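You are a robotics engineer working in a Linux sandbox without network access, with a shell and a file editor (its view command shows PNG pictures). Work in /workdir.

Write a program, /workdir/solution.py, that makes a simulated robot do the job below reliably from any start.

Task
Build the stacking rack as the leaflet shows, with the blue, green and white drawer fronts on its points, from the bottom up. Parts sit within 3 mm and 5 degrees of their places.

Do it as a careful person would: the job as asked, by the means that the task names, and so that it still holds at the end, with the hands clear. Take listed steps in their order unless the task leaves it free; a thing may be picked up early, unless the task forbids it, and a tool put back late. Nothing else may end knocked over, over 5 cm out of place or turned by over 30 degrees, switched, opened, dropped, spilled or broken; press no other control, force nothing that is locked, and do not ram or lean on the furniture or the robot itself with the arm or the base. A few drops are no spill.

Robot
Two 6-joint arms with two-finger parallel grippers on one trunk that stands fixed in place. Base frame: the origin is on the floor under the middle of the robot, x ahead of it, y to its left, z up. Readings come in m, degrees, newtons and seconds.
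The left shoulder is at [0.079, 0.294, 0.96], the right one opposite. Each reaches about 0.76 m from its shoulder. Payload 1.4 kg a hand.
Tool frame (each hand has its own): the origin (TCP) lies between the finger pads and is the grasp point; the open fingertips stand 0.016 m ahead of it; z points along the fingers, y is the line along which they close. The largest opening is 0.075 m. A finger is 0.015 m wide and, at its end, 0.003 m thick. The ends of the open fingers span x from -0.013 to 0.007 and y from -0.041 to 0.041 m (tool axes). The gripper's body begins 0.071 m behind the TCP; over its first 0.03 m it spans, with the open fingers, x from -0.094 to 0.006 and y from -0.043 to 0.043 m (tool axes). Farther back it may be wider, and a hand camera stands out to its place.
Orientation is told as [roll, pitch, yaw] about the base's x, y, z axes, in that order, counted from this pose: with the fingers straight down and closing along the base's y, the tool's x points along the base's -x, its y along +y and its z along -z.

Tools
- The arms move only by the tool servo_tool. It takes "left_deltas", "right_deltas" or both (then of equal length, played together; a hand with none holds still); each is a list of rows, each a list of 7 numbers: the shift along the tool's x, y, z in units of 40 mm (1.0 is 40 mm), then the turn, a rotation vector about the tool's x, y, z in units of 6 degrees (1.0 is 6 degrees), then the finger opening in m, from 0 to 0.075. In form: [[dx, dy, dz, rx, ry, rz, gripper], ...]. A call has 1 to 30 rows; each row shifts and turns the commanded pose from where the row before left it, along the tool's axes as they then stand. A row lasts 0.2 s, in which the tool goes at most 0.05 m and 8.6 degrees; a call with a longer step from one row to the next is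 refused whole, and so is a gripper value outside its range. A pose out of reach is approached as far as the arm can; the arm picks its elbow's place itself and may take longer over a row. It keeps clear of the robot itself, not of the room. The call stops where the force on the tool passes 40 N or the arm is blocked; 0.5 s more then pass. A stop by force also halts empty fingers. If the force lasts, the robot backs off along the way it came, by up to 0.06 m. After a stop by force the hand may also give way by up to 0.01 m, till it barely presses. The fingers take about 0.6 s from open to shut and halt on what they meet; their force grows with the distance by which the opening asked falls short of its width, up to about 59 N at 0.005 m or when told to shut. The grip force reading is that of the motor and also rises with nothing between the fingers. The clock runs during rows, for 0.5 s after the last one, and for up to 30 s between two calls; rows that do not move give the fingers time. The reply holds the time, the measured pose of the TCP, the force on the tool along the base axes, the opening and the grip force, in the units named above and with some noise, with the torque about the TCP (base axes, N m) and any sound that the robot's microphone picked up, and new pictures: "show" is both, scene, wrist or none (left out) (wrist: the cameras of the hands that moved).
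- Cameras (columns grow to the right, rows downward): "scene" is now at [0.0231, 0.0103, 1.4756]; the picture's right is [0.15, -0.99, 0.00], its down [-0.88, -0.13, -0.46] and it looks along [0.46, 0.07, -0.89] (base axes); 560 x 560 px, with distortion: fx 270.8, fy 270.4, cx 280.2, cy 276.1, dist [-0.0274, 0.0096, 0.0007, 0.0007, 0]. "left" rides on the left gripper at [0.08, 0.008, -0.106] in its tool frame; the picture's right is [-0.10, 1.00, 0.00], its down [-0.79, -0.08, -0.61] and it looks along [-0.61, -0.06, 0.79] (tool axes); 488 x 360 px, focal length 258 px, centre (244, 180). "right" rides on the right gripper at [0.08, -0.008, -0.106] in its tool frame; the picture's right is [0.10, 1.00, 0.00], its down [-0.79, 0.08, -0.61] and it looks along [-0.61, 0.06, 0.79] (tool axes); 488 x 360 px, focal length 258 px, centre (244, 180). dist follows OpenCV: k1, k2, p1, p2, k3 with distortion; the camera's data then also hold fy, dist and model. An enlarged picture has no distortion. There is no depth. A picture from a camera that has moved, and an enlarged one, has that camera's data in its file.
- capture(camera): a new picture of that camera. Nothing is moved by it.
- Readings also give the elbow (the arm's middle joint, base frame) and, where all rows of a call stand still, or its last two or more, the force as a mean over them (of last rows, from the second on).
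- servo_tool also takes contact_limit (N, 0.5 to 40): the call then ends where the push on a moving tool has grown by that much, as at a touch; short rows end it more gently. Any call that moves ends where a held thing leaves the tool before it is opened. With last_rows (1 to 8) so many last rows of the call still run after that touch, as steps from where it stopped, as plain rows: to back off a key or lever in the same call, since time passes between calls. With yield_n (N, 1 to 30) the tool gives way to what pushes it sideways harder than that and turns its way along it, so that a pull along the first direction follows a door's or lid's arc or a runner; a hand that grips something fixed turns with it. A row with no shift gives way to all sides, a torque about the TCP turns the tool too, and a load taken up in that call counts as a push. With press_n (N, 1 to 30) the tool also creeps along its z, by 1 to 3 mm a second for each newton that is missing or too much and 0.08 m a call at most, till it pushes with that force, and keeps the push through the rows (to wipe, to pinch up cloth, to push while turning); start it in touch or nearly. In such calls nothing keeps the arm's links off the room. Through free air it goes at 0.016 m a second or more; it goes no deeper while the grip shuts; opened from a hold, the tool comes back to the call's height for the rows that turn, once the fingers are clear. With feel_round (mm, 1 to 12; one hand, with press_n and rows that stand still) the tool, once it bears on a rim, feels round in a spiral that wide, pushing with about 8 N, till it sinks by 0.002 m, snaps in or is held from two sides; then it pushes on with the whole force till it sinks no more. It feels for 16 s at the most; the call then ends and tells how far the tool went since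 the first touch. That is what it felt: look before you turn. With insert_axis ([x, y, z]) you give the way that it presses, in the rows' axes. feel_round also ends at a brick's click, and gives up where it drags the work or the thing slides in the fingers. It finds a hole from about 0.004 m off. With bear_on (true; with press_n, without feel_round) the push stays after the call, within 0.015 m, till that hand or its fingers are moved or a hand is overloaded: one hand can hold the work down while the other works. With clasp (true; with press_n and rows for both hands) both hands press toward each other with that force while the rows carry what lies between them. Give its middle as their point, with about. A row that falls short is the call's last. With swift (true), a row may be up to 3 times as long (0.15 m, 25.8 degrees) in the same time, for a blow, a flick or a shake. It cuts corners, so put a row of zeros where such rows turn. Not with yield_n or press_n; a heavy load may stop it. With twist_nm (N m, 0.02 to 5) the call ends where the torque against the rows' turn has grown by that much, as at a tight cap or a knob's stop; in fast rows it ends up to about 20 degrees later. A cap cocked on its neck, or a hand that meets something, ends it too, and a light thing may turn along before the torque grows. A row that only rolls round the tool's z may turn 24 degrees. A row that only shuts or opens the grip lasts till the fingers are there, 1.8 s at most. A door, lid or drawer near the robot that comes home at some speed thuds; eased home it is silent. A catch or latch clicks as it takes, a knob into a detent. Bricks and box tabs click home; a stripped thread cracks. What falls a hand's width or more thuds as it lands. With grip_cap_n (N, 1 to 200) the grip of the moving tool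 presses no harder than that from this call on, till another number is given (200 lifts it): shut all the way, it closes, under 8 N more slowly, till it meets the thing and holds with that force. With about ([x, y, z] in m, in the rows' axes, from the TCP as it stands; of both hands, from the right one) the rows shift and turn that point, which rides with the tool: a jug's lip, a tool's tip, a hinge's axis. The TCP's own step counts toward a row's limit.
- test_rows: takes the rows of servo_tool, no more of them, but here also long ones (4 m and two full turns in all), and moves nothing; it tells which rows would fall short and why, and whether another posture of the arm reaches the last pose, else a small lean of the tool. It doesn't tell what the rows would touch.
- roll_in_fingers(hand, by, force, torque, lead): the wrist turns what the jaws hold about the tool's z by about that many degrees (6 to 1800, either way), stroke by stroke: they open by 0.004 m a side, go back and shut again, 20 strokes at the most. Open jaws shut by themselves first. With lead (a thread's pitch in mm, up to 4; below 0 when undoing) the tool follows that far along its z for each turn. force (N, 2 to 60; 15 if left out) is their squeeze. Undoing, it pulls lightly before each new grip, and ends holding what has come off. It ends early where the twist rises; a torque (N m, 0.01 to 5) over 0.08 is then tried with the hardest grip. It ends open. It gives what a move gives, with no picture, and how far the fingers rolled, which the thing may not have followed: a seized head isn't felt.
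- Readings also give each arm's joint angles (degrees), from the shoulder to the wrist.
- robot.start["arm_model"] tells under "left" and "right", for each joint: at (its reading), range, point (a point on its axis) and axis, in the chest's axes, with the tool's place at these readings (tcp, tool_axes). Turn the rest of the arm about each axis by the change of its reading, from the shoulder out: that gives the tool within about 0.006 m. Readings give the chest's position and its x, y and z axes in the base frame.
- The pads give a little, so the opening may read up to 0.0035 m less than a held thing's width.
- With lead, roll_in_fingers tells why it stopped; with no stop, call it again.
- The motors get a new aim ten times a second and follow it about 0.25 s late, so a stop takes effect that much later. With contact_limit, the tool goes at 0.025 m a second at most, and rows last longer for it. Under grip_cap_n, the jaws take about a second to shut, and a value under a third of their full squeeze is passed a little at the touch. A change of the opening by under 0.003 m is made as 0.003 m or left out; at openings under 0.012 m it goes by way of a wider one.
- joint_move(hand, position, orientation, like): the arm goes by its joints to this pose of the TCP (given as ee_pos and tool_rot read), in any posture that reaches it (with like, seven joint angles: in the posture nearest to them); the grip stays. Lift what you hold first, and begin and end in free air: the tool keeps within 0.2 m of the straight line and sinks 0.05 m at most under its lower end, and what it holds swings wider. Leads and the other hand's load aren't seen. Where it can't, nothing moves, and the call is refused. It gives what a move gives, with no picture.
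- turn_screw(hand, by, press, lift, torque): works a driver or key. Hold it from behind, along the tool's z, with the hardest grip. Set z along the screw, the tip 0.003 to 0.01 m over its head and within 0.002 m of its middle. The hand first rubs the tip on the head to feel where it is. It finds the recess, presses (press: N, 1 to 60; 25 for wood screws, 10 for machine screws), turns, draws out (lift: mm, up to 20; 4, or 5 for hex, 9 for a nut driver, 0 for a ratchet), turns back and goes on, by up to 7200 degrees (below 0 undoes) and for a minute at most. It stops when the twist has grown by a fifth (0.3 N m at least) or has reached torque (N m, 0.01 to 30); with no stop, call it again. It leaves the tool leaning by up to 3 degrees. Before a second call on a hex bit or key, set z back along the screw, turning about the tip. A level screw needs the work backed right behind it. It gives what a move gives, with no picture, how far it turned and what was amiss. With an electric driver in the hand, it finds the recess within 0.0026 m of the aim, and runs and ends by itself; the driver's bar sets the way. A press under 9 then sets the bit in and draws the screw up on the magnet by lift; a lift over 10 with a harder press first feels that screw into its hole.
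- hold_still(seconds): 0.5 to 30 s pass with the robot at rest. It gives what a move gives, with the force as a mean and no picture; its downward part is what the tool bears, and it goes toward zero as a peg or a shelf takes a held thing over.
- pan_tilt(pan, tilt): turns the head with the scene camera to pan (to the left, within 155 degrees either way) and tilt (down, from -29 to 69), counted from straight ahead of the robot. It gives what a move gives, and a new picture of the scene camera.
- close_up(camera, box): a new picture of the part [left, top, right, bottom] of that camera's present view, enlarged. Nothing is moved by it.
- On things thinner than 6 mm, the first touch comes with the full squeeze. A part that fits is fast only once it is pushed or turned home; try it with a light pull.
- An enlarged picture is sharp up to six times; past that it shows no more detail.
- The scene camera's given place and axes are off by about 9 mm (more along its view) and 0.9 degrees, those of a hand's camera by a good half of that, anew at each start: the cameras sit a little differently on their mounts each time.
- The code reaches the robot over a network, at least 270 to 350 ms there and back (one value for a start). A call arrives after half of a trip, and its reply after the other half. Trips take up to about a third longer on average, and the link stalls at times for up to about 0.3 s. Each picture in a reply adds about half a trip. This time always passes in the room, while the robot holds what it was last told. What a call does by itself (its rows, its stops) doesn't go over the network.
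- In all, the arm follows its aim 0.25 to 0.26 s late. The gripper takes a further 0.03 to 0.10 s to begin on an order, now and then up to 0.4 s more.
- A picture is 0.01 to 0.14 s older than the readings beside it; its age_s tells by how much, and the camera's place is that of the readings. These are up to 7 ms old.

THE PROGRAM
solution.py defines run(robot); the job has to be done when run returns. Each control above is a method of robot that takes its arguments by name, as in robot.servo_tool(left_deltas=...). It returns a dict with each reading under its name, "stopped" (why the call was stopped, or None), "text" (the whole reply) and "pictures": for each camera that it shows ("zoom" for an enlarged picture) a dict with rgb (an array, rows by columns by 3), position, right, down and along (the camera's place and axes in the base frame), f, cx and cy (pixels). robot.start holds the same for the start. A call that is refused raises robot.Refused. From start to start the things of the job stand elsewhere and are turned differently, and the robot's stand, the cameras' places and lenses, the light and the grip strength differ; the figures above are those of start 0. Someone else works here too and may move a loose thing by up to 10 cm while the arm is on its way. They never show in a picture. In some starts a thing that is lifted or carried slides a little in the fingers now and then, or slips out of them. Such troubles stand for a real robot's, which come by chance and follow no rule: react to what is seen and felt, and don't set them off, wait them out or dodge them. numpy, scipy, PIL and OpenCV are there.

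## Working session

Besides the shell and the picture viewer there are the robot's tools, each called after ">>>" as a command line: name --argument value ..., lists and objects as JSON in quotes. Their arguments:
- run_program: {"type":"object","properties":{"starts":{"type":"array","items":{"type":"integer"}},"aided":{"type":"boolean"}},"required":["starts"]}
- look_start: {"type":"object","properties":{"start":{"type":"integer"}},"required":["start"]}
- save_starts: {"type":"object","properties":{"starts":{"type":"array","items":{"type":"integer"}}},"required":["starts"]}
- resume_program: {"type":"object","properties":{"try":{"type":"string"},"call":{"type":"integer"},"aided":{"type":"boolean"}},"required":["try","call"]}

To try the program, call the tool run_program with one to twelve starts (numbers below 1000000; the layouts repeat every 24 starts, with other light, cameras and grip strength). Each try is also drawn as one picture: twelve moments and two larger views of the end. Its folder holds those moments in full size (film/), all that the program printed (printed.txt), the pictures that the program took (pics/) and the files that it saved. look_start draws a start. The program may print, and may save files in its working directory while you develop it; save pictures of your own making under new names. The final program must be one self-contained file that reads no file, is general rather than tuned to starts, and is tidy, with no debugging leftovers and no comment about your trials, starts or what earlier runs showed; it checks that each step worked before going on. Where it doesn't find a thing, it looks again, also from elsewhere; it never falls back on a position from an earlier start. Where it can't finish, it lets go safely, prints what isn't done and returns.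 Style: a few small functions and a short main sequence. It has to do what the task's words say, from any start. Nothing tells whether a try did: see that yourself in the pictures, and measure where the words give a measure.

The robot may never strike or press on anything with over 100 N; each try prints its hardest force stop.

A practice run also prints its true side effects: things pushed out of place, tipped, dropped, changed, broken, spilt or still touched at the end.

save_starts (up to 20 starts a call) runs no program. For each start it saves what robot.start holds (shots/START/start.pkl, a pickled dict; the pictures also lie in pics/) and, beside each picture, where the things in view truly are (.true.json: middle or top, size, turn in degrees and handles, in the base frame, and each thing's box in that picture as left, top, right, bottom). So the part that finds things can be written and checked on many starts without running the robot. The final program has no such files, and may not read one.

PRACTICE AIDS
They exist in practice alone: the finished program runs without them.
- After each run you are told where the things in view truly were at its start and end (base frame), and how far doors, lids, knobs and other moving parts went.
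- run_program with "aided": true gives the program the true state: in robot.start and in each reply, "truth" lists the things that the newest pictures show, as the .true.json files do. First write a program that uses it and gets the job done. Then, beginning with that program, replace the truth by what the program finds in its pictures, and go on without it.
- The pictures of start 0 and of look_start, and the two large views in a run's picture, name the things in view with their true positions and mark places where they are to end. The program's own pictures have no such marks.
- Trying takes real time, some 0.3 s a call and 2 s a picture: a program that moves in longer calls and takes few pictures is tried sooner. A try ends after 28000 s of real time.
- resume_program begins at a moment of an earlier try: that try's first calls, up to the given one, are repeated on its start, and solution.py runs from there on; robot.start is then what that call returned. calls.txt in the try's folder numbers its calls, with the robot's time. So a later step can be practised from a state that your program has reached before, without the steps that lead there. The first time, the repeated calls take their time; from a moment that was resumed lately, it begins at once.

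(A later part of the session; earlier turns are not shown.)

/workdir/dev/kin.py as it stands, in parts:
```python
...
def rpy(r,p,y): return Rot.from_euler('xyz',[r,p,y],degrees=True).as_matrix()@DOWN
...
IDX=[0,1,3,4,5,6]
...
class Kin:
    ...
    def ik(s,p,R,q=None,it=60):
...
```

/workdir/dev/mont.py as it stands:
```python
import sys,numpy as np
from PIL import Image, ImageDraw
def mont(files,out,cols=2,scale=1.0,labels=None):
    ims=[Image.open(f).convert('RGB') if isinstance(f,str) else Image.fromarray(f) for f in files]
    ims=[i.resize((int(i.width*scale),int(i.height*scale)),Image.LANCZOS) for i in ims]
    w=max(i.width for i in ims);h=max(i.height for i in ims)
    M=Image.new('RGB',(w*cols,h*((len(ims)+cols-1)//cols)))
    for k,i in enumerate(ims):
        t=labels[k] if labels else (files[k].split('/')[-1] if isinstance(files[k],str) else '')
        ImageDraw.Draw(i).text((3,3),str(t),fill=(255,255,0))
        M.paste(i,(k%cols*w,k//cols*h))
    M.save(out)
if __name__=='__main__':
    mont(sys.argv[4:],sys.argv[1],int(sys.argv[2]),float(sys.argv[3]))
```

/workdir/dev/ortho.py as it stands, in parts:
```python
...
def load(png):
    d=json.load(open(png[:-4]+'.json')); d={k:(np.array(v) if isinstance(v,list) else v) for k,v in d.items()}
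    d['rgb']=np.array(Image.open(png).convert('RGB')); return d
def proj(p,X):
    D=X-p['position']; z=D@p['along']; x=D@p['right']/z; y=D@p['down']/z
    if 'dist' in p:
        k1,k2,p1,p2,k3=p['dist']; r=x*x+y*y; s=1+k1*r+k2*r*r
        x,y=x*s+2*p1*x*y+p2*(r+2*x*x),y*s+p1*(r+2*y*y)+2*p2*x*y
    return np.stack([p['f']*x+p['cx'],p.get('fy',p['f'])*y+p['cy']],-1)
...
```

>>> run_program --starts '[2,7]' --aided true

```text
start 2: the program ran to its end; ended at 166 s after 77 calls; force stops 0; side effects: none; picture: runs/007_start2/film.png
truly, at the start (base frame, m): rack base middle [0.51, 0.265, 0.764], turned -91.0 degrees; pointed rail middle [0.337, -0.011, 0.751], turned -1.0 degrees; pointed rail middle [0.441, 0.049, 0.751], turned 12.0 degrees; blue slab front middle [0.473, 0.554, 0.761], turned -89.0 degrees; rack post middle [0.451, -0.068, 0.785], turned -108.0 degrees; rack post middle [0.376, -0.139, 0.785], turned -107.0 degrees; rack post middle [0.46, -0.132, 0.785], turned -86.0 degrees; rack post middle [0.602, -0.062, 0.785], turned -119.0 degrees; pointed rail middle [0.702, 0.044, 0.751], turned -6.0 degrees; pointed rail middle [0.503, 0.033, 0.751], turned 2.0 degrees; green slab front middle [0.624, 0.575, 0.761], turned -86.0 degrees; rack post middle [0.297, -0.127, 0.785], turned -103.0 degrees; rack post middle [0.426, -0.243, 0.785], turned -69.0 degrees; rack post middle [0.626, -0.135, 0.785], turned -101.0 degrees; rack post middle [0.536, -0.209, 0.785], turned -67.0 degrees; pointed rail middle [0.613, 0.054, 0.751], turned -1.0 degrees
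truly, at the end (base frame, m): rack base middle [0.51, 0.265, 0.764], turned -91.0 degrees; pointed rail middle [0.337, -0.011, 0.751], turned -1.0 degrees; pointed rail middle [0.441, 0.049, 0.751], turned 12.0 degrees; blue slab front middle [0.473, 0.554, 0.761], turned -89.0 degrees; rack post middle [0.451, -0.068, 0.785], turned -108.0 degrees; rack post middle [0.376, -0.139, 0.785], turned -107.0 degrees; rack post middle [0.46, -0.132, 0.785], turned -86.0 degrees; rack post middle [0.602, -0.062, 0.785], turned -119.0 degrees; pointed rail middle [0.702, 0.044, 0.751], turned -6.0 degrees; pointed rail middle [0.503, 0.033, 0.751], turned 2.0 degrees; green slab front middle [0.624, 0.575, 0.761], turned -86.0 degrees; rack post middle [0.297, -0.127, 0.785], turned -103.0 degrees; rack post middle [0.426, -0.243, 0.785], turned -69.0 degrees; rack post middle [0.626, -0.135, 0.785], turned -101.0 degrees; rack post middle [0.536, -0.209, 0.785], turned -67.0 degrees; pointed rail middle [0.613, 0.054, 0.751], turned -1.0 degrees
.3, 1.8] w 0.0 None
45 cal cmd [0.4521 0.262  0.9093] err mm [-1.4  0.9  1.9] deg [-0.1 -0.2 -0.3] F [-1.9, 0.3, -0.1] w 0.0 None
46 cal cmd [0.4755 0.2488 0.8896] err mm [-0.4 -0.2 -1.5] deg [ 0.1  0.2 -0.5] F [0.6, 1.0, 0.1] w 0.0 None
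47 cal cmd [0.4333 0.2864 0.9511] err mm [ 0.4  1.3 -1.8] deg [-0.1  0.1 -0.1] F [2.1, 0.7, 1.2] w 0.0 None
48 cal cmd [0.4716 0.2306 0.8817] err mm [-0.3  1.   0.1] deg [-0.1 -0.3 -0.4] F [-2.2, 1.3, -0.6] w 0.0 None
49 cal cmd [0.4936 0.2865 0.885 ] err mm [-0.7  1.   1.5] deg [-0.1 -0.4  0.2] F [-1.7, 1.1, 0.0] w 0.0 None
50 cal cmd [0.4728 0.2151 0.9203] err mm [-1.3  2.2 -3.1] deg [-0.3  0.2 -0.5] F [-0.6, 0.1, -0.7] w 0.0 None
51 cal cmd [0.4244 0.3348 0.9429] err mm [ 0.8  1.1 -0.5] deg [-0.3 -0.3 -0.1] F [1.6, 0.7, 0.1] w 0.0 None
52 cal cmd [0.4234 0.2602 0.9034] err mm [-0.8  1.2 -1.2] deg [-0.3 -0.3 -0.4] F [0.6, 0.5, 0.3] w 0.0 None
53 None cmd [0.4434 0.2602 0.9034] err mm [-2.1  1.  -0.6] deg [-0.4 -0.6 -0.4] F [-4.6, 0.4, -1.9] w 0.0 None
54 back cmd [0.4234 0.2602 0.9034] err mm [-0.8  1.2 -2.2] deg [-0.4 -0.2 -0.4] F [0.3, 0.5, 0.8] w 0.0 None
55 None cmd [0.4234 0.2802 0.9034] err mm [-1.5  1.1 -2.2] deg [-0.2 -0.1 -0.1] F [-4.8, 0.0, -0.9] w 0.0 None
56 back cmd [0.4234 0.2602 0.9034] err mm [-2.1  1.1 -1.8] deg [-0.3  0.1 -0.5] F [-0.3, -0.1, 0.0] w 0.0 None
57 None cmd [0.4234 0.2602 0.9234] err mm [-2.1  1.4 -2.4] deg [-0.3 -0.  -0.5] F [0.3, -0.3, -1.9] w 0.0 None
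58 back cmd [0.4234 0.2602 0.9034] err mm [-0.5  0.7  1.5] deg [-0.3 -0.5 -0.4] F [2.9, 0.3, 0.6] w 0.0 None
59 None cmd [0.4034 0.2602 0.9034] err mm [-0.6  1.5 -0.8] deg [-0.3 -0.  -0.4] F [4.9, 0.1, 0.4] w 0.0 None
60 back cmd [0.4234 0.2602 0.9034] err mm [-1.3  0.5 -0.2] deg [-0.3 -0.3 -0.4] F [2.6, 0.3, -0.1] w 0.0 None
61 None cmd [0.4234 0.2402 0.9034] err mm [-1.8  1.6 -0.4] deg [-0.4 -0.2 -0.5] F [-4.4, 1.1, -1.2] w 0.0 None
62 back cmd [0.4234 0.2602 0.9034] err mm [-0.2  1.6 -0.1] deg [-0.2 -0.3 -0.2] F [-0.2, -0.6, 0.0] w 0.0 None
63 None cmd [0.36 0.1  1.  ] err mm [-3.4  1.7 -0.7] deg [-0.3 -0.4 -0.5] F [-1.0, 1.3, -1.1] w 0.0749 None
65 None cmd [0.4  0.   1.03] err mm [ 0.7 -1.4  0.5] deg [-0.   0.3 -0.1] F [0.9, -0.6, -0.3] w 0.0749 None
69 None cmd [0.4  0.   1.03] err mm [-0.4 -0.  -4.3] deg [ 0.3  0.3 -0.1] F [1.2, -0.6, -0.5] w 0.0749 None
73 None cmd [0.4  0.   1.03] err mm [-0.8  0.3  0.7] deg [-0.1  0.   0. ] F [-1.8, 1.7, -1.3] w 0.0749 None
it found no way there; nothing moved
it found no way there; nothing moved

start 7: the program ran to its end; ended at 157 s after 77 calls; force stops 0; side effects: none; picture: runs/007_start7/film.png
truly, at the start (base frame, m): rack base middle [0.498, 0.26, 0.764], turned 88.0 degrees; pointed rail middle [0.313, 0.093, 0.751], turned -5.0 degrees; pointed rail middle [0.375, 0.05, 0.751], turned 2.0 degrees; blue slab front middle [0.472, 0.613, 0.761], turned -91.0 degrees; rack post middle [0.325, -0.106, 0.785], turned -80.0 degrees; rack post middle [0.371, -0.072, 0.785], turned -82.0 degrees; rack post middle [0.482, -0.1, 0.785], turned -104.0 degrees; rack post middle [0.524, -0.096, 0.785], turned -80.0 degrees; pointed rail middle [0.442, 0.04, 0.751], turned 0.0 degrees; pointed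 rail middle [0.477, -0.228, 0.751], turned 97.0 degrees; green slab front middle [0.591, 0.658, 0.761], turned -89.0 degrees; rack post middle [0.38, -0.15, 0.785], turned -98.0 degrees; rack post middle [0.316, -0.174, 0.785], turned -101.0 degrees; rack post middle [0.592, -0.072, 0.785], turned -103.0 degrees; rack post middle [0.502, -0.161, 0.785], turned -106.0 degrees; pointed rail middle [0.554, 0.059, 0.751], turned -116.0 degrees
truly, at the end (base frame, m): rack base middle [0.498, 0.26, 0.764], turned 88.0 degrees; pointed rail middle [0.313, 0.093, 0.751], turned -5.0 degrees; pointed rail middle [0.375, 0.05, 0.751], turned 2.0 degrees; blue slab front middle [0.472, 0.613, 0.761], turned -91.0 degrees; rack post middle [0.325, -0.106, 0.785], turned -80.0 degrees; rack post middle [0.371, -0.072, 0.785], turned -82.0 degrees; rack post middle [0.482, -0.1, 0.785], turned -104.0 degrees; rack post middle [0.524, -0.096, 0.785], turned -80.0 degrees; pointed rail middle [0.442, 0.04, 0.751], turned 0.0 degrees; pointed rail middle [0.477, -0.228, 0.751], turned 97.0 degrees; green slab front middle [0.591, 0.658, 0.761], turned -89.0 degrees; rack post middle [0.38, -0.15, 0.785], turned -98.0 degrees; rack post middle [0.316, -0.174, 0.785], turned -101.0 degrees; rack post middle [0.592, -0.072, 0.785], turned -103.0 degrees; rack post middle [0.502, -0.161, 0.785], turned -106.0 degrees; pointed rail middle [0.554, 0.059, 0.751], turned -116.0 degrees
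, -0.2, 1.9] w 0.0 None
45 cal cmd [0.4401 0.257  0.9093] err mm [-2.5  1.8  0.9] deg [ 0.1 -0.3 -0.3] F [-1.2, -0.4, 0.2] w 0.0 None
46 cal cmd [0.4635 0.2438 0.8896] err mm [-0.4  0.  -2.3] deg [-0.1  0.2 -0.4] F [2.1, -0.1, 0.2] w 0.0 None
47 cal cmd [0.4213 0.2814 0.9511] err mm [ 0.2  0.5 -1.8] deg [-0.2 -0.  -0.1] F [1.1, 0.5, 0.0] w 0.0 None
48 cal cmd [0.4596 0.2256 0.8817] err mm [-1.2  1.4  0.7] deg [-0.1 -0.2 -0.3] F [-0.2, 0.6, -0.7] w 0.0 None
49 cal cmd [0.4816 0.2815 0.885 ] err mm [0.2 1.6 1. ] deg [-0.3 -0.3  0. ] F [-7.0, -0.6, -0.7] w 0.0 None
50 cal cmd [0.4608 0.2101 0.9203] err mm [-0.4  1.6 -1.5] deg [-0.1  0.1 -0.5] F [-0.5, 0.5, 0.4] w 0.0 None
51 cal cmd [0.4124 0.3298 0.9429] err mm [ 0.8  0.8 -2.7] deg [-0.1  0.  -0.2] F [0.5, 0.0, -1.0] w 0.0 None
52 cal cmd [0.4114 0.2552 0.9034] err mm [-0.2  1.9 -1.2] deg [-0.3 -0.  -0.2] F [0.6, -0.1, 0.8] w 0.0 None
53 None cmd [0.4314 0.2552 0.9034] err mm [-1.5  1.8 -0.2] deg [-0.3 -0.5 -0. ] F [-3.8, -0.1, -1.5] w 0.0 None
54 back cmd [0.4114 0.2552 0.9034] err mm [-1.1  2.3 -2.2] deg [-0.3  0.2 -0.1] F [1.1, 0.3, 1.4] w 0.0 None
55 None cmd [0.4114 0.2752 0.9034] err mm [-0.5  0.7 -2.3] deg [-0.2  0.  -0. ] F [3.8, -0.5, 0.3] w 0.0 None
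56 back cmd [0.4114 0.2552 0.9034] err mm [-1.1  2.1 -2.4] deg [-0.3  0.1 -0.2] F [1.4, 0.8, 0.2] w 0.0 None
57 None cmd [0.4114 0.2552 0.9234] err mm [ 0.1  2.6 -1.9] deg [-0.3 -0.  -0.2] F [-2.6, -0.2, -1.6] w 0.0 None
58 back cmd [0.4114 0.2552 0.9034] err mm [-0.9  1.4  1.6] deg [-0.3 -0.5 -0.2] F [0.3, 1.1, 1.1] w 0.0 None
59 None cmd [0.3914 0.2552 0.9034] err mm [-0.4  2.  -1. ] deg [-0.3 -0.  -0.1] F [4.7, -1.1, 0.9] w 0.0 None
60 back cmd [0.4114 0.2552 0.9034] err mm [-1.1  0.5  0.5] deg [-0.3 -0.5 -0.1] F [-0.5, -0.2, -0.5] w 0.0 None
61 None cmd [0.4114 0.2352 0.9034] err mm [-2.3  0.8 -1.7] deg [-0.3 -0.  -0.3] F [-0.5, 1.0, 1.1] w 0.0 None
62 back cmd [0.4114 0.2552 0.9034] err mm [-0.8  0.6 -2.2] deg [-0.1 -0.2 -0. ] F [-0.3, -0.6, 0.4] w 0.0 None
63 None cmd [0.36 0.1  1.  ] err mm [-3.1  2.3  0.7] deg [-0.4 -0.3 -0.2] F [0.8, 0.0, 0.7] w 0.0747 None
65 None cmd [0.4  0.   1.03] err mm [ 0.8 -0.9 -0.9] deg [-0.   0.1  0.3] F [0.4, -0.9, -0.9] w 0.0747 None
69 None cmd [0.4  0.   1.03] err mm [-0.2  0.3 -3.6] deg [0.3 0.5 0. ] F [0.3, 0.6, -1.6] w 0.0747 None
73 None cmd [0.4  0.   1.03] err mm [-0.2 -0.1  0.9] deg [-0.  -0.3 -0.1] F [-1.1, 1.5, -0.7] w 0.0747 None
it found no way there; nothing moved
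it found no way there; nothing moved
```

```bash
cd /workdir/runs/; ls -d 007*; ls 007_start2/pics | grep png | tr '\n' ' '; cd ..; python3 dev/mont.py v/a.png 3 0.9 runs/007_start2/pics/*zoom.png;  python3 dev/mont.py v/b.png 4 0.7 $(ls runs/007_start2/pics/*left.png | head -13 | tail -12)
```

```text
007_start2
007_start7
000_left.png 000_right.png 000_scene.png 003_left.png 005_left.png 006_left.png 008_left.png 009_left.png 011_left.png 012_left.png 013_left.png 015_left.png 016_left.png 019_left.png 021_left.png 024_left.png 026_left.png 029_left.png 030_left.png 032_left.png 033_left.png 035_left.png 036_left.png 038_left.png 039_left.png 041_left.png 042_left.png 043_left.png 046_left.png 048_left.png 051_left.png 053_left.png 056_left.png 057_left.png 059_left.png 060_left.png 061_left.png 063_left.png 064_left.png 066_left.png 067_left.png 069_left.png 070_left.png 073_left.png 075_left.png 078_left.png 080_left.png 082_left.png 087_scene.png 088_zoom.png 091_scene.png 092_zoom.png 095_scene.png 096_zoom.png 
```

View /workdir/v/a.png

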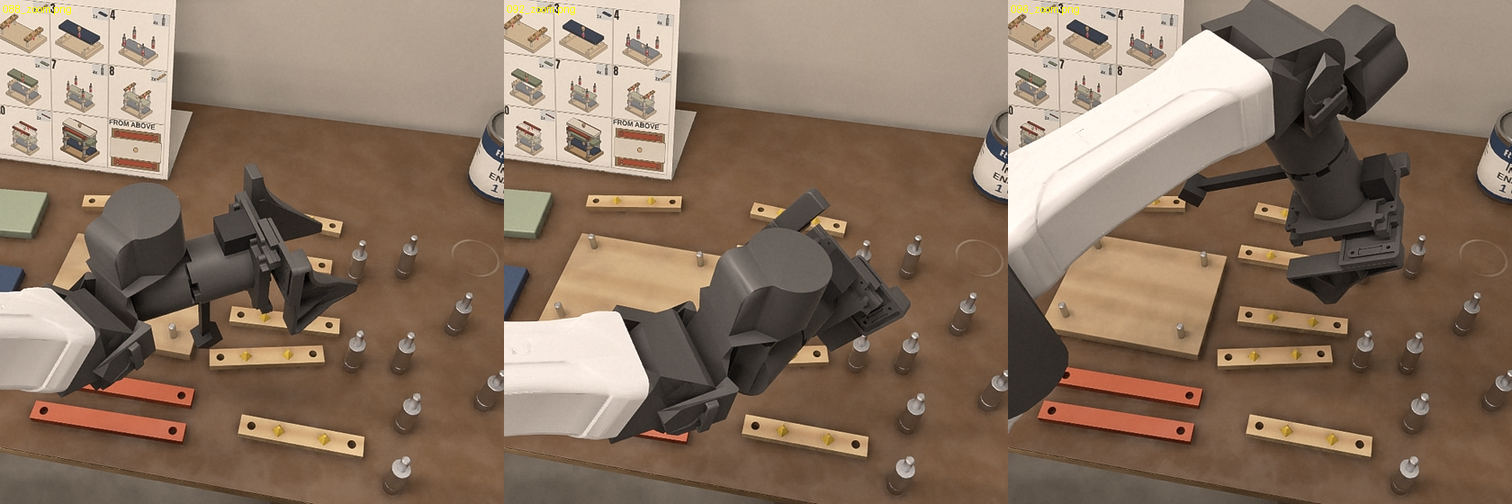

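View /workdir/v/b.png

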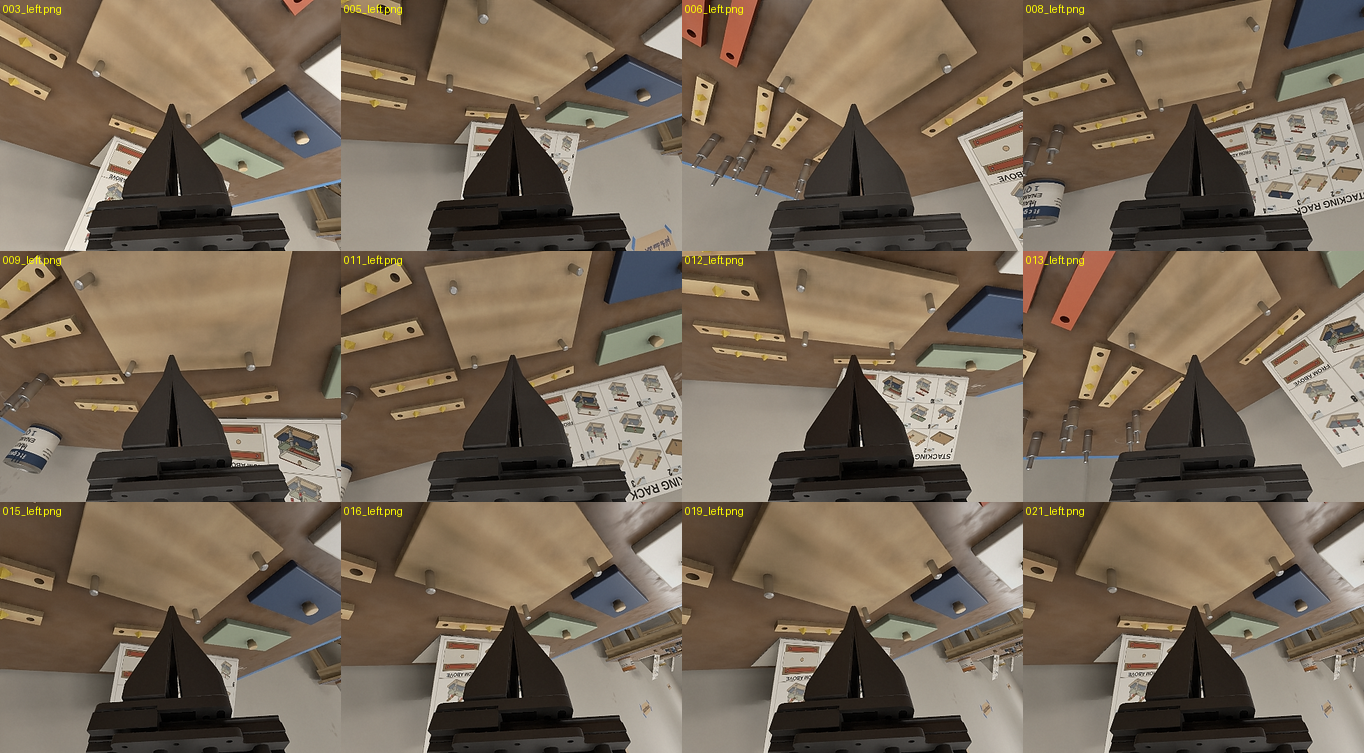

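```bash
cd /workdir/dev; cat > fit0.py <<'EOF'
import numpy as np, cv2, json, glob
from scipy.spatial.transform import Rotation as Rot
from scipy.optimize import least_squares
from scipy.ndimage import map_coordinates, gaussian_filter1d
from ortho import load
def T_(R=np.eye(3),p=(0,0,0)):
    T=np.eye(4);T[:3,:3]=R;T[:3,3]=p;return T
def ex(v): return T_(Rot.from_rotvec(v[3:6]).as_matrix(),v[:3])
def lg(T): return np.r_[T[:3,3],Rot.from_matrix(T[:3,:3]).as_rotvec()]
def ap(T,X): return X@T[:3,:3].T+T[:3,3]
inv=np.linalg.inv
def camT(p): return T_(Rot.from_matrix(np.stack([p['right'],p['down'],p['along']],1)).as_matrix(),p['position'])
def pr(p,Xc): return Xc[...,:2]/Xc[...,2:]*p['f']+[p['cx']-.5,p['cy']-.5]
def seg(a,b,n):
    a,b=np.array(a,float),np.array(b,float);t=(np.arange(n)+1)/(n+1)
    return a+t[:,None]*(b-a),np.tile((b-a)/np.linalg.norm(b-a),(n,1))
def circ(c,r,n=16):
    a=np.arange(n)*2*np.pi/n
    return np.array(c)+r*np.c_[np.cos(a),np.sin(a),0*a],np.c_[-np.sin(a),np.cos(a),0*a]
def rect(L,W,z,n=30,m=20):
    c=[(L/2,W/2,z),(-L/2,W/2,z),(-L/2,-W/2,z),(L/2,-W/2,z)]
    return [seg(c[i],c[(i+1)%4],(n,m)[i%2]) for i in range(4)]
def cat(l): return np.concatenate([a for a,b in l]),np.concatenate([b for a,b in l])
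def feat(rgb):
    l=np.log(rgb.astype(np.float32)+12); y=l.mean(2)
    return np.dstack([y,1.5*(l[...,0]-l[...,2]),2*(l[...,1]-y)])
def edges(p,uv,nrm,R,sig=None):
    F=p.setdefault('F',feat(p['rgb'])) if 'F' not in p else p['F']
    t=np.arange(-R-3,R+3.01,0.5); tan=nrm[:,::-1]*[1,-1]; P=0
    for k in(-1.5,0,1.5):
        Q=(uv[:,None]+t[None,:,None]*nrm[:,None]+k*tan[:,None]).astype(np.float32)
        P=P+cv2.remap(F,Q[...,0],Q[...,1],cv2.INTER_LINEAR,borderMode=cv2.BORDER_REPLICATE)/3
    G=np.linalg.norm(gaussian_filter1d(P,1.5,axis=1,order=1),axis=2)*2
    pk=(G[:,1:-1]>G[:,:-2])&(G[:,1:-1]>=G[:,2:])&(np.abs(t[1:-1])<=R)
    sc=np.where(pk,G[:,1:-1],0)*np.exp(-0.5*(t[1:-1]/(sig or R))**2)
    i=sc.argmax(1)+1;k=np.arange(len(i));a,b,c=G[k,i-1],G[k,i],G[k,i+1]
    return t[i]+0.25*(a-c)/np.minimum(a-2*b+c,-1e-9),np.where(sc.max(1)>0,b,0)
def darkmask(p):
    g=cv2.GaussianBlur(p['rgb'],(0,0),1.5).astype(int)
    m=((g.max(2)<85)&(g.max(2)-g.min(2)<14)).astype(np.uint8)
    m=cv2.morphologyEx(m,cv2.MORPH_OPEN,np.ones((3,3)))
    n,l=cv2.connectedComponents(m); keep=np.unique(l[-3:]); m=np.isin(l,keep[keep>0]).astype(np.uint8)
    return cv2.dilate(m,np.ones((13,13)))
def match(p,Tco,P,Tn,R,mask=None):
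    uv=pr(p,ap(Tco,P));d=pr(p,ap(Tco,P+1e-4*Tn))-uv;d/=np.linalg.norm(d,axis=1)[:,None];n=d[:,::-1]*[1,-1]
    h,w=p['rgb'].shape[:2]; ok=(uv>3).all(1)&(uv<[w-4,h-4]).all(1)&(ap(Tco,P)[:,2]>0.03)
    if mask is not None:
        iu=np.clip(uv,0,[w-1,h-1]).astype(int); ok&=mask[iu[:,1],iu[:,0]]==0
    o,s=edges(p,np.where(ok[:,None],uv,5),n,R); ok&=s>0.02
    return ok,uv+o[:,None]*n,n
def draw(p,Tco,P,ok=None,s=2):
    im=cv2.resize(p['rgb'],None,fx=s,fy=s,interpolation=cv2.INTER_CUBIC)
    for k,u in enumerate(pr(p,ap(Tco,P))):
        if np.abs(u).max()<3000: cv2.circle(im,tuple(int(x) for x in ((u+.5)*s-.5)*16),16,(0,255,0) if ok is None or ok[k] else (255,0,0),-1,cv2.LINE_AA,4)
    return im
def fit(p,Tco,model,Rs=(30,20,12,6,3,2,2),mask=None,prior=(0.02,0.06)):
    P,Tn=model; v=np.zeros(6); w=np.repeat(1/np.array(prior),3)
    for R in Rs:
        ok,e,n=match(p,ex(v)@Tco,P,Tn,R,mask)
        f=lambda v:np.r_[((pr(p,ap(ex(v)@Tco,P[ok]))-e[ok])*n[ok]).sum(1),v*w*max(R/6,0.3)]
        s=least_squares(f,v,loss='cauchy',f_scale=max(R/6,0.3)); v=s.x
    return ex(v)@Tco,ok,s.fun[:-6]
EOF
cat > cal1.py <<'EOF'
from fit0 import *
from mont import mont
import sys,pickle
run=sys.argv[1]
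L=[json.loads(l) for l in open(run+'/log.jsonl')]
L=[l for l in L if l['tag'] in('cal','back') and 'show' in l['args']]
files=sorted(glob.glob(run+'/pics/*left.png'))[1:]
print(len(L),len(files))
b=[t for t in L[0]['r']['truth'] if t['name']=='rack base'][0]
Tb=T_(Rot.from_euler('z',b['yaw'],degrees=True).as_matrix(),[*b['centre'][:2],0.74])
ims=[]
for f in files[:12]:
    p=load(f); M=cat(rect(0.23,0.176,0.016)+[circ((x*0.09,y*0.063,0.0465),0.005,8) for x in(-1,1) for y in(-1,1)])
    T0=inv(camT(p))@Tb
    ims.append(draw(p,T0,M[0],s=1))
mont(ims,'../v/a.png',3)
EOF
python3 cal1.py ../runs/007_start2
```

```text
45 45
```

View /workdir/v/a.png

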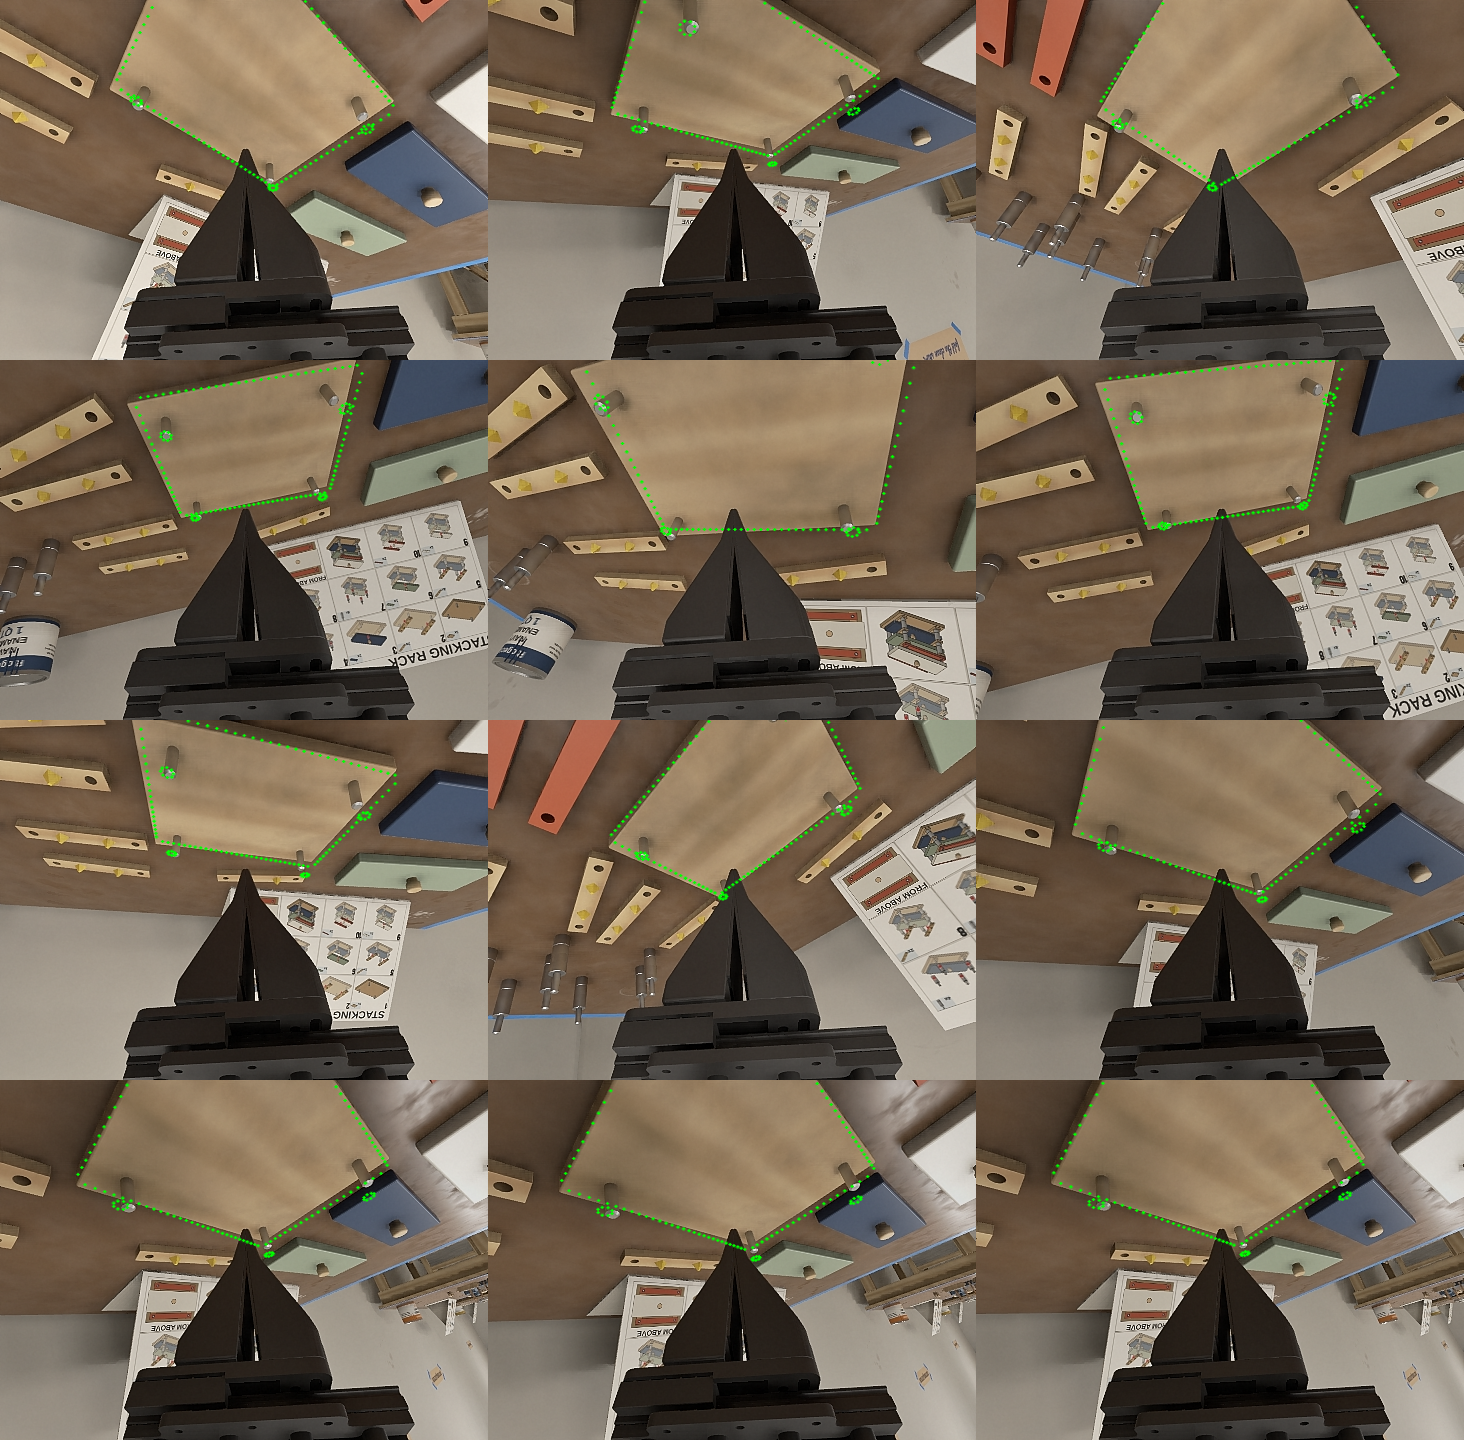

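```bash
cd /workdir/dev; cat > cal2.py <<'EOF'
from fit0 import *
from mont import mont
import sys,pickle
from scipy.sparse import lil_matrix
run=sys.argv[1]
L=[json.loads(l) for l in open(run+'/log.jsonl')]
L=[l for l in L if l['tag'] in('cal','back') and 'show' in l['args']]
files=sorted(glob.glob(run+'/pics/*left.png'))[1:]
th={}
for l in L:
    for t in l['r']['truth']: th[(t['name'],*np.round(t['centre'][:2],2))]=t
objs=[('base',[*t['centre'][:2],np.radians(t['yaw'])]) for t in th.values() if t['name']=='rack base']+[('rail',[*t['centre'][:2],np.radians(t['yaw']+90)]) for t in th.values() if t['name']=='pointed rail']
names='hb a b hr rh zp rp rl'.split()
D0=np.array([0.016,0.085,0.063,0.010,0.006,0.0465,0.005,0.063])
def model(kind,D,full):
    hb,a,b,hr,rh,zp,rp,rl=D
    if kind=='base': return cat(rect(0.23,0.176,hb)+([circ((x*a,y*b,zp),rp,8) for x in(-1,1) for y in(-1,1)] if full else []))
    return cat(rect(0.158,0.026,hr,12,2)+([circ((x*rl,0,hr),rh,8) for x in(-1,1)] if full else []))
def To(o): return T_(Rot.from_euler('z',o[2]).as_matrix(),[o[0],o[1],0.74])
def world(O,D,full):
    out=[]
    for (k,_),o in zip(objs,O):
        P,Tn=model(k,D,full);T=To(o);out.append((ap(T,P),Tn@T[:3,:3].T))
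    return cat(out)
O=np.array([o for k,o in objs]);D=D0.copy()
pics=[load(f) for f in files];masks=[darkmask(p) for p in pics];Ts=[]
for p,m in zip(pics,masks):
    T,ok,r=fit(p,inv(camT(p)),world(O,D,False),Rs=(14,10,6,4,3,2),mask=m);Ts.append(T)
    print(ok.sum(),np.median(np.abs(r)).round(2),end=' | ')
n=len(pics);no=len(O)-1
for R in(6,4,3,2,1.5):
    P,Tn=world(O,D,True);ms=[match(p,T,P,Tn,R,m) for p,T,m in zip(pics,Ts,masks)]
    def f(x):
        O2=O.copy();O2[1:]+=x[6*n:6*n+3*no].reshape(-1,3);P,_=world(O2,D+x[6*n+3*no:],True)
        return np.concatenate([((pr(p,ap(ex(x[6*i:6*i+6])@Ts[i],P[ok]))-e[ok])*nn[ok]).sum(1) for i,(p,(ok,e,nn)) in enumerate(zip(pics,ms))]+[x[6*n+3*no:]*100])
    S=lil_matrix((sum(m[0].sum() for m in ms)+len(D),6*n+3*no+len(D)));k=0
    for i,m in enumerate(ms): S[k:k+m[0].sum(),6*i:6*i+6]=1;k+=m[0].sum()
    S[:,6*n:]=1
    x=np.zeros(S.shape[1])
    from scipy.optimize._numdiff import approx_derivative,group_columns
    g=group_columns(S)
    for it in range(4):
        r=f(x);J=approx_derivative(f,x,method='2-point',abs_step=1e-7,sparsity=(S,g)).toarray();w=1/(1+(r/(R/5))**2)
        x-=np.linalg.solve(J.T@(J*w[:,None]),J.T@(w*r))
    Ts=[ex(x[6*i:6*i+6])@T for i,T in enumerate(Ts)];O[1:]+=x[6*n:6*n+3*no].reshape(-1,3);D=D+x[6*n+3*no:]
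    print('\n',R,np.median(np.abs(f(x))).round(3),dict(zip(names,(D*1000).round(2).tolist())))
pickle.dump(dict(true=[inv(T) for T in Ts],read=[camT(p) for p in pics],L=L),open(run+'/cal.pkl','wb'))
mont([draw(pics[i],Ts[i],world(O,D,True)[0],ms[i][0]) for i in(3,9)],'../v/a.png',1)
EOF
time python3 cal2.py ../runs/007_start7; python3 cal2.py ../runs/007_start2
```

```text
76 0.05 | 101 0.09 | 195 0.27 | 158 0.22 | 109 0.15 | 139 0.18 | 139 0.08 | 192 0.26 | 77 0.07 | 74 0.04 | 71 0.06 | 71 0.07 | 73 0.08 | 73 0.06 | 75 0.06 | 93 0.05 | 197 0.28 | 75 0.07 | 98 0.08 | 90 0.07 | 105 0.08 | 179 0.24 | 198 0.26 | 190 0.27 | 74 0.07 | 76 0.06 | 74 0.07 | 74 0.07 | 76 0.06 | 77 0.05 | 207 0.23 | 179 0.22 | 146 0.22 | 67 0.04 | 205 0.27 | 69 0.06 | 182 0.27 | 92 0.09 | 187 0.22 | 115 0.06 | 117 0.06 | 119 0.06 | 116 0.06 | 116 0.05 | 117 0.06 | 
 6 0.319 {'hb': 17.54, 'a': 85.1, 'b': 64.16, 'hr': 10.21, 'rh': 4.47, 'zp': 44.74, 'rp': 4.64, 'rl': 63.5}

 4 0.156 {'hb': 17.51, 'a': 85.02, 'b': 64.15, 'hr': 10.42, 'rh': 4.4, 'zp': 44.56, 'rp': 4.83, 'rl': 63.48}

 3 0.137 {'hb': 17.5, 'a': 85.03, 'b': 64.14, 'hr': 10.45, 'rh': 4.38, 'zp': 44.55, 'rp': 4.87, 'rl': 63.49}

 2 0.122 {'hb': 17.48, 'a': 85.03, 'b': 64.12, 'hr': 10.5, 'rh': 4.36, 'zp': 44.51, 'rp': 4.92, 'rl': 63.49}

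 1.5 0.111 {'hb': 17.47, 'a': 85.04, 'b': 64.1, 'hr': 10.52, 'rh': 4.34, 'zp': 44.5, 'rp': 4.94, 'rl': 63.49}
104 0.07 | 122 0.06 | 157 0.17 | 202 0.13 | 165 0.2 | 174 0.14 | 174 0.1 | 156 0.11 | 95 0.06 | 82 0.07 | 79 0.07 | 80 0.09 | 82 0.06 | 84 0.07 | 79 0.09 | 113 0.06 | 170 0.18 | 92 0.1 | 122 0.07 | 106 0.09 | 139 0.09 | 154 0.15 | 172 0.16 | 150 0.16 | 82 0.1 | 81 0.15 | 78 0.09 | 81 0.1 | 83 0.17 | 80 0.13 | 174 0.14 | 197 0.13 | 180 0.16 | 75 0.05 | 162 0.12 | 77 0.04 | 151 0.15 | 105 0.08 | 178 0.17 | 157 0.09 | 158 0.1 | 161 0.09 | 154 0.09 | 157 0.1 | 157 0.1 | 
 6 0.223 {'hb': 17.34, 'a': 85.23, 'b': 64.2, 'hr': 10.32, 'rh': 5.11, 'zp': 44.83, 'rp': 4.41, 'rl': 63.99}

 4 0.088 {'hb': 17.42, 'a': 85.18, 'b': 64.28, 'hr': 10.29, 'rh': 5.12, 'zp': 44.78, 'rp': 4.64, 'rl': 63.98}

 3 0.078 {'hb': 17.43, 'a': 85.18, 'b': 64.24, 'hr': 10.28, 'rh': 5.12, 'zp': 44.78, 'rp': 4.69, 'rl': 63.99}

 2 0.074 {'hb': 17.44, 'a': 85.18, 'b': 64.22, 'hr': 10.27, 'rh': 5.12, 'zp': 44.78, 'rp': 4.74, 'rl': 64.0}

 1.5 0.071 {'hb': 17.43, 'a': 85.18, 'b': 64.2, 'hr': 10.26, 'rh': 5.11, 'zp': 44.8, 'rp': 4.78, 'rl': 64.01}
real	0m8.182s
user	0m10.079s
sys	0m0.410s
```

View /workdir/v/a.png

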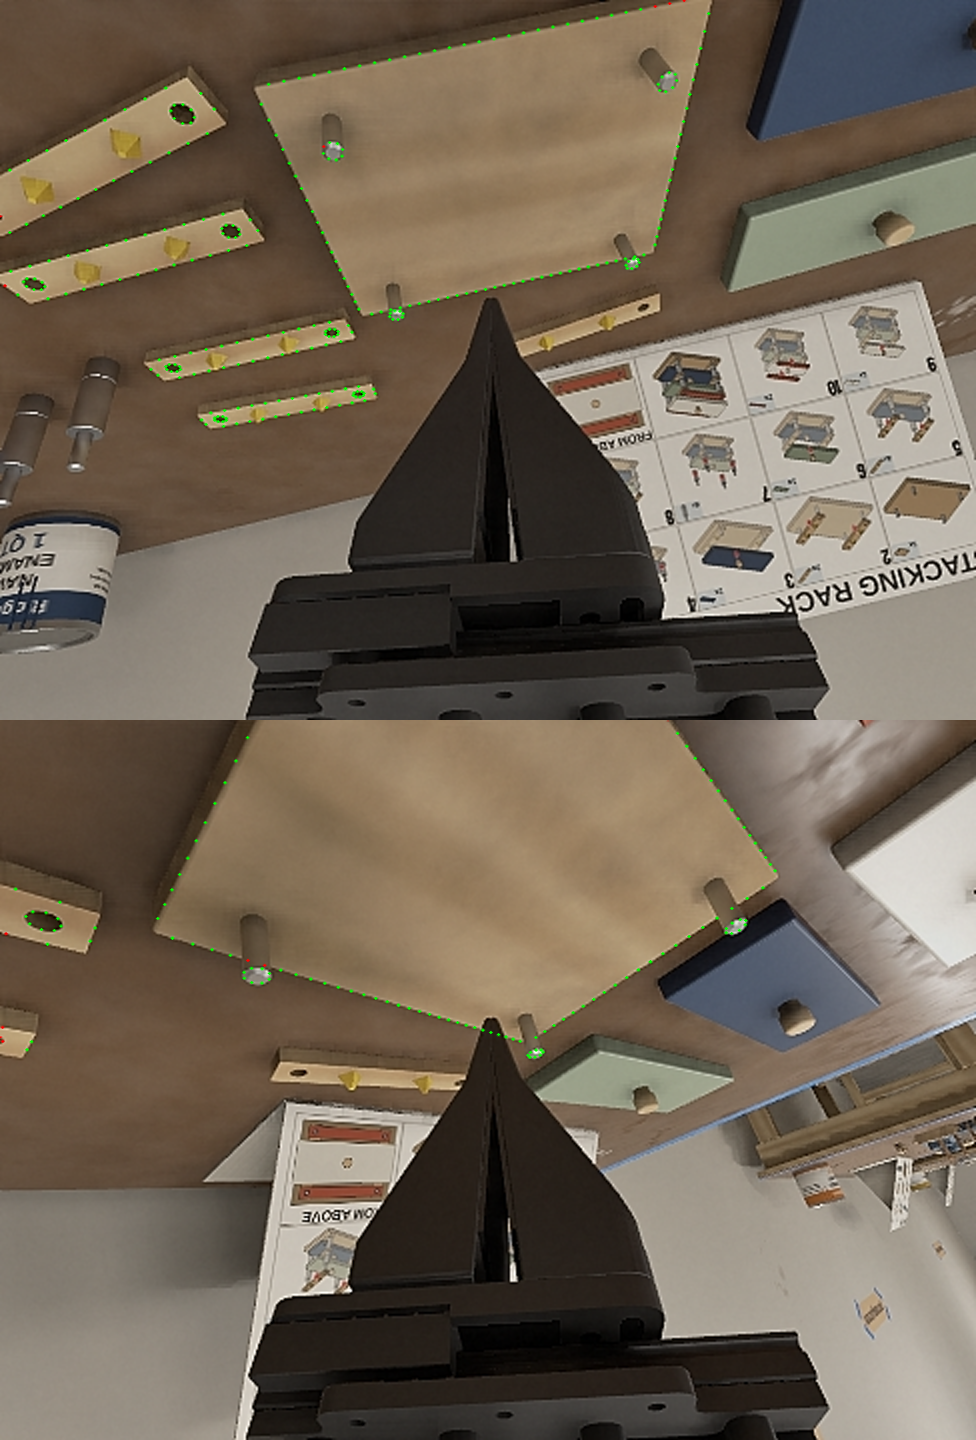

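```bash
cd /workdir/dev; python3 - <<'EOF'
s=open('fit0.py').read()
s=s.replace("l=np.log(rgb.astype(np.float32)+12); y=l.mean(2)","l=rgb.astype(np.float32)/100; y=l.mean(2)")
open('fit0.py','w').write(s)
EOF
python3 cal2.py ../runs/007_start7 | tail -1; python3 cal2.py ../runs/007_start2 | tail -1
cat > cal3.py <<'EOF'
from fit0 import *
from kin import *
import sys,pickle
np.set_printoptions(precision=2,suppress=True,linewidth=170)
for s in (2,7):
    d=pickle.load(open(f'../runs/007_start{s}/cal.pkl','rb')); st=pickle.load(open(f'../shots/{s}/start.pkl','rb')); K=Kin(st,'left')
    tr,rd,L=d['true'],d['read'],d['L']
    tool=[T_(rpy(*l['r']['left_tool_rot']),l['r']['left_ee_pos']) for l in L]
    X=[inv(t)@c for t,c in zip(tool,rd)]; print('mount',np.mean([lg(x) for x in X],0)*[1e3,1e3,1e3,1,1,1],np.std([lg(x) for x in X],0)*1e3)
    X0=ex(np.mean([lg(x) for x in X],0)); tool=[c@inv(X0) for c in rd]
    Q=[];
    for l,t in zip(L,tool):
        q0=np.radians(l['r']['left_joint angles'])[IDX]; q,e=K.ik(t[:3,3],t[:3,:3],q0); Q.append(q)
    print('ik vs read',np.degrees(np.array(Q)-[np.radians(l['r']['left_joint angles'])[IDX] for l in L]).std(0))
    E=np.array([lg(inv(a@inv(X0))@b@inv(X0)) for a,b in zip(rd,tr)])*[1e3,1e3,1e3,57.3,57.3,57.3]
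    print('err tool frame mean',E.mean(0),'sd',E.std(0))
    for i in range(len(L)):
        if L[i]['tag']=='back' or (i+1<len(L) and L[i+1]['tag']=='back'): print(L[i]['tag'],E[i],np.degrees(Q[i]))
EOF
python3 cal3.py
```

```text
 1.5 0.095 {'hb': 17.51, 'a': 85.15, 'b': 64.1, 'hr': 10.42, 'rh': 4.69, 'zp': 44.56, 'rp': 4.81, 'rl': 63.75}
 1.5 0.065 {'hb': 17.45, 'a': 85.24, 'b': 64.19, 'hr': 10.27, 'rh': 5.06, 'zp': 44.77, 'rp': 4.82, 'rl': 64.01}
mount [  78.79    7.3  -106.51   -0.5    -0.55    1.6 ] [0.36 0.59 0.21 1.18 0.85 0.59]
ik vs read [0.06 0.06 0.09 0.07 0.04 0.06]
err tool frame mean [ 1.34 -1.55 -0.96 -1.59 -0.9   2.16] sd [0.81 1.07 1.08 0.72 1.09 0.15]
cal [ 1.11 -1.66 -2.35 -0.87 -1.87  1.99] [ 18.44  42.25  73.52  61.33 118.58  65.42]
back [ 0.74 -1.45 -1.75 -0.99 -1.85  1.9 ] [ 18.3   42.74  73.71  61.19 118.57  65.38]
back [ 0.63 -1.56 -2.4  -0.92 -1.84  1.93] [ 18.38  42.07  73.68  61.18 118.58  65.4 ]
back [ 1.13 -1.64 -2.27 -0.89 -1.89  1.94] [ 18.43  42.05  73.45  61.39 118.57  65.46]
back [ 2.   -2.53 -2.99 -0.78 -1.91  2.11] [ 18.63  42.19  73.49  61.27 118.59  65.75]
back [ 2.27 -2.41 -2.26 -0.87 -1.88  2.08] [ 18.45  42.95  73.27  61.44 118.52  65.75]
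cal [ 1.27 -0.54 -1.77 -0.31 -1.93  1.95] [ 17.    38.17  73.01  65.6  113.01  81.42]
back [ 1.05 -0.64 -1.17 -0.4  -1.92  1.93] [ 16.93  38.83  72.89  65.53 113.02  81.4 ]
back [ 1.38 -0.66 -1.8  -0.34 -1.95  1.95] [ 16.91  38.25  72.93  65.55 113.02  81.29]
back [ 1.65 -0.92 -2.11 -0.35 -1.92  2.  ] [ 16.93  38.32  72.71  65.81 113.01  81.39]
back [ 2.92 -1.26 -2.56 -0.27 -1.9   2.15] [ 17.1   38.08  73.3   65.38 113.02  81.53]
back [ 2.66 -0.87 -1.81 -0.29 -1.98  2.08] [ 16.99  39.17  72.54  65.96 113.05  81.49]
cal [ 2.06 -0.19 -0.82 -2.09 -1.08  2.15] [  1.52   8.69 115.06  30.63  86.02  23.83]
back [ 2.15 -0.36 -0.54 -2.1  -1.07  2.17] [  1.52   8.9  115.02  30.6   86.02  23.83]
back [ 2.1  -0.38 -0.83 -2.1  -1.04  2.15] [  1.47   8.75 115.09  30.89  85.96  23.73]
back [ 1.87  0.04 -0.78 -2.08 -1.09  2.16] [  1.61   8.43 114.82  30.92  86.04  23.9 ]
back [ 2.4  -0.54 -0.5  -2.08 -1.06  2.2 ] [  1.61   8.5  115.01  30.83  86.05  23.91]
back [ 2.49 -1.06 -0.5  -2.07 -1.08  2.27] [  1.61   8.67 114.77  30.89  86.34  24.04]
mount [  78.86    8.28 -106.49   -0.5    -0.55    1.6 ] [0.45 0.34 0.25 0.9  0.64 0.58]
ik vs read [0.05 0.09 0.12 0.06 0.03 0.05]
err tool frame mean [-1.74 -0.4   3.67 -0.08  0.75  2.6 ] sd [1.23 1.53 0.73 0.59 0.64 0.29]
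cal [-2.75  0.52  2.94 -0.27  0.01  2.97] [ 19.49  39.83  77.62  60.06 118.67  66.72]
back [-2.75  0.59  3.24 -0.42  0.08  2.99] [ 19.3   40.8   76.96  60.26 118.71  66.73]
back [-2.71  0.38  2.59 -0.39  0.1   2.99] [ 19.34  39.63  77.49  59.96 118.71  66.67]
back [-2.85  0.66  2.93 -0.37  0.12  3.  ] [ 19.39  39.49  77.53  60.16 118.71  66.71]
back [-1.42 -0.48  1.9  -0.29  0.02  3.18] [ 19.42  39.53  77.96  59.61 118.71  66.81]
back [-1.12 -0.55  2.63 -0.37  0.01  3.14] [ 19.51  40.63  77.09  60.39 118.73  66.98]
cal [-2.17  1.1   3.38 -0.31 -0.36  2.79] [ 18.    36.07  76.76  64.39 113.19  82.37]
back [-2.34  1.15  3.56 -0.38 -0.31  2.78] [ 17.96  36.77  76.35  64.9  113.16  82.57]
back [-2.55  0.85  2.84 -0.33 -0.26  2.86] [ 17.99  35.88  76.81  64.33 113.14  82.5 ]
back [-2.37  1.2   3.33 -0.33 -0.3   2.8 ] [ 18.07  36.04  75.96  65.22 113.16  82.59]
back [-0.67  0.54  2.39 -0.23 -0.28  3.03] [ 18.11  35.9   76.72  64.3  113.14  82.62]
back [-0.93  0.79  2.96 -0.29 -0.29  2.98] [ 18.12  36.93  76.18  64.87 113.15  82.73]
cal [-0.23  0.84  4.45 -0.43  1.18  2.3 ] [  2.38   6.4  117.57  30.59  86.54  24.79]
back [-0.07  0.53  4.26 -0.42  1.19  2.34] [  2.31   6.54 117.65  30.57  86.52  24.77]
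back [-0.14  0.74  4.37 -0.44  1.17  2.32] [  2.33   6.48 117.72  30.54  86.48  24.72]
back [-0.32  0.88  4.44 -0.44  1.14  2.3 ] [  2.48   5.76 117.72  30.66  86.57  24.86]
back [ 0.16  0.41  4.43 -0.4   1.17  2.38] [  2.62   5.84 117.84  30.47  86.66  25.07]
back [ 0.46 -0.69  4.33 -0.41  1.16  2.5 ] [  2.65   6.32 117.96  30.15  86.85  25.13]
```

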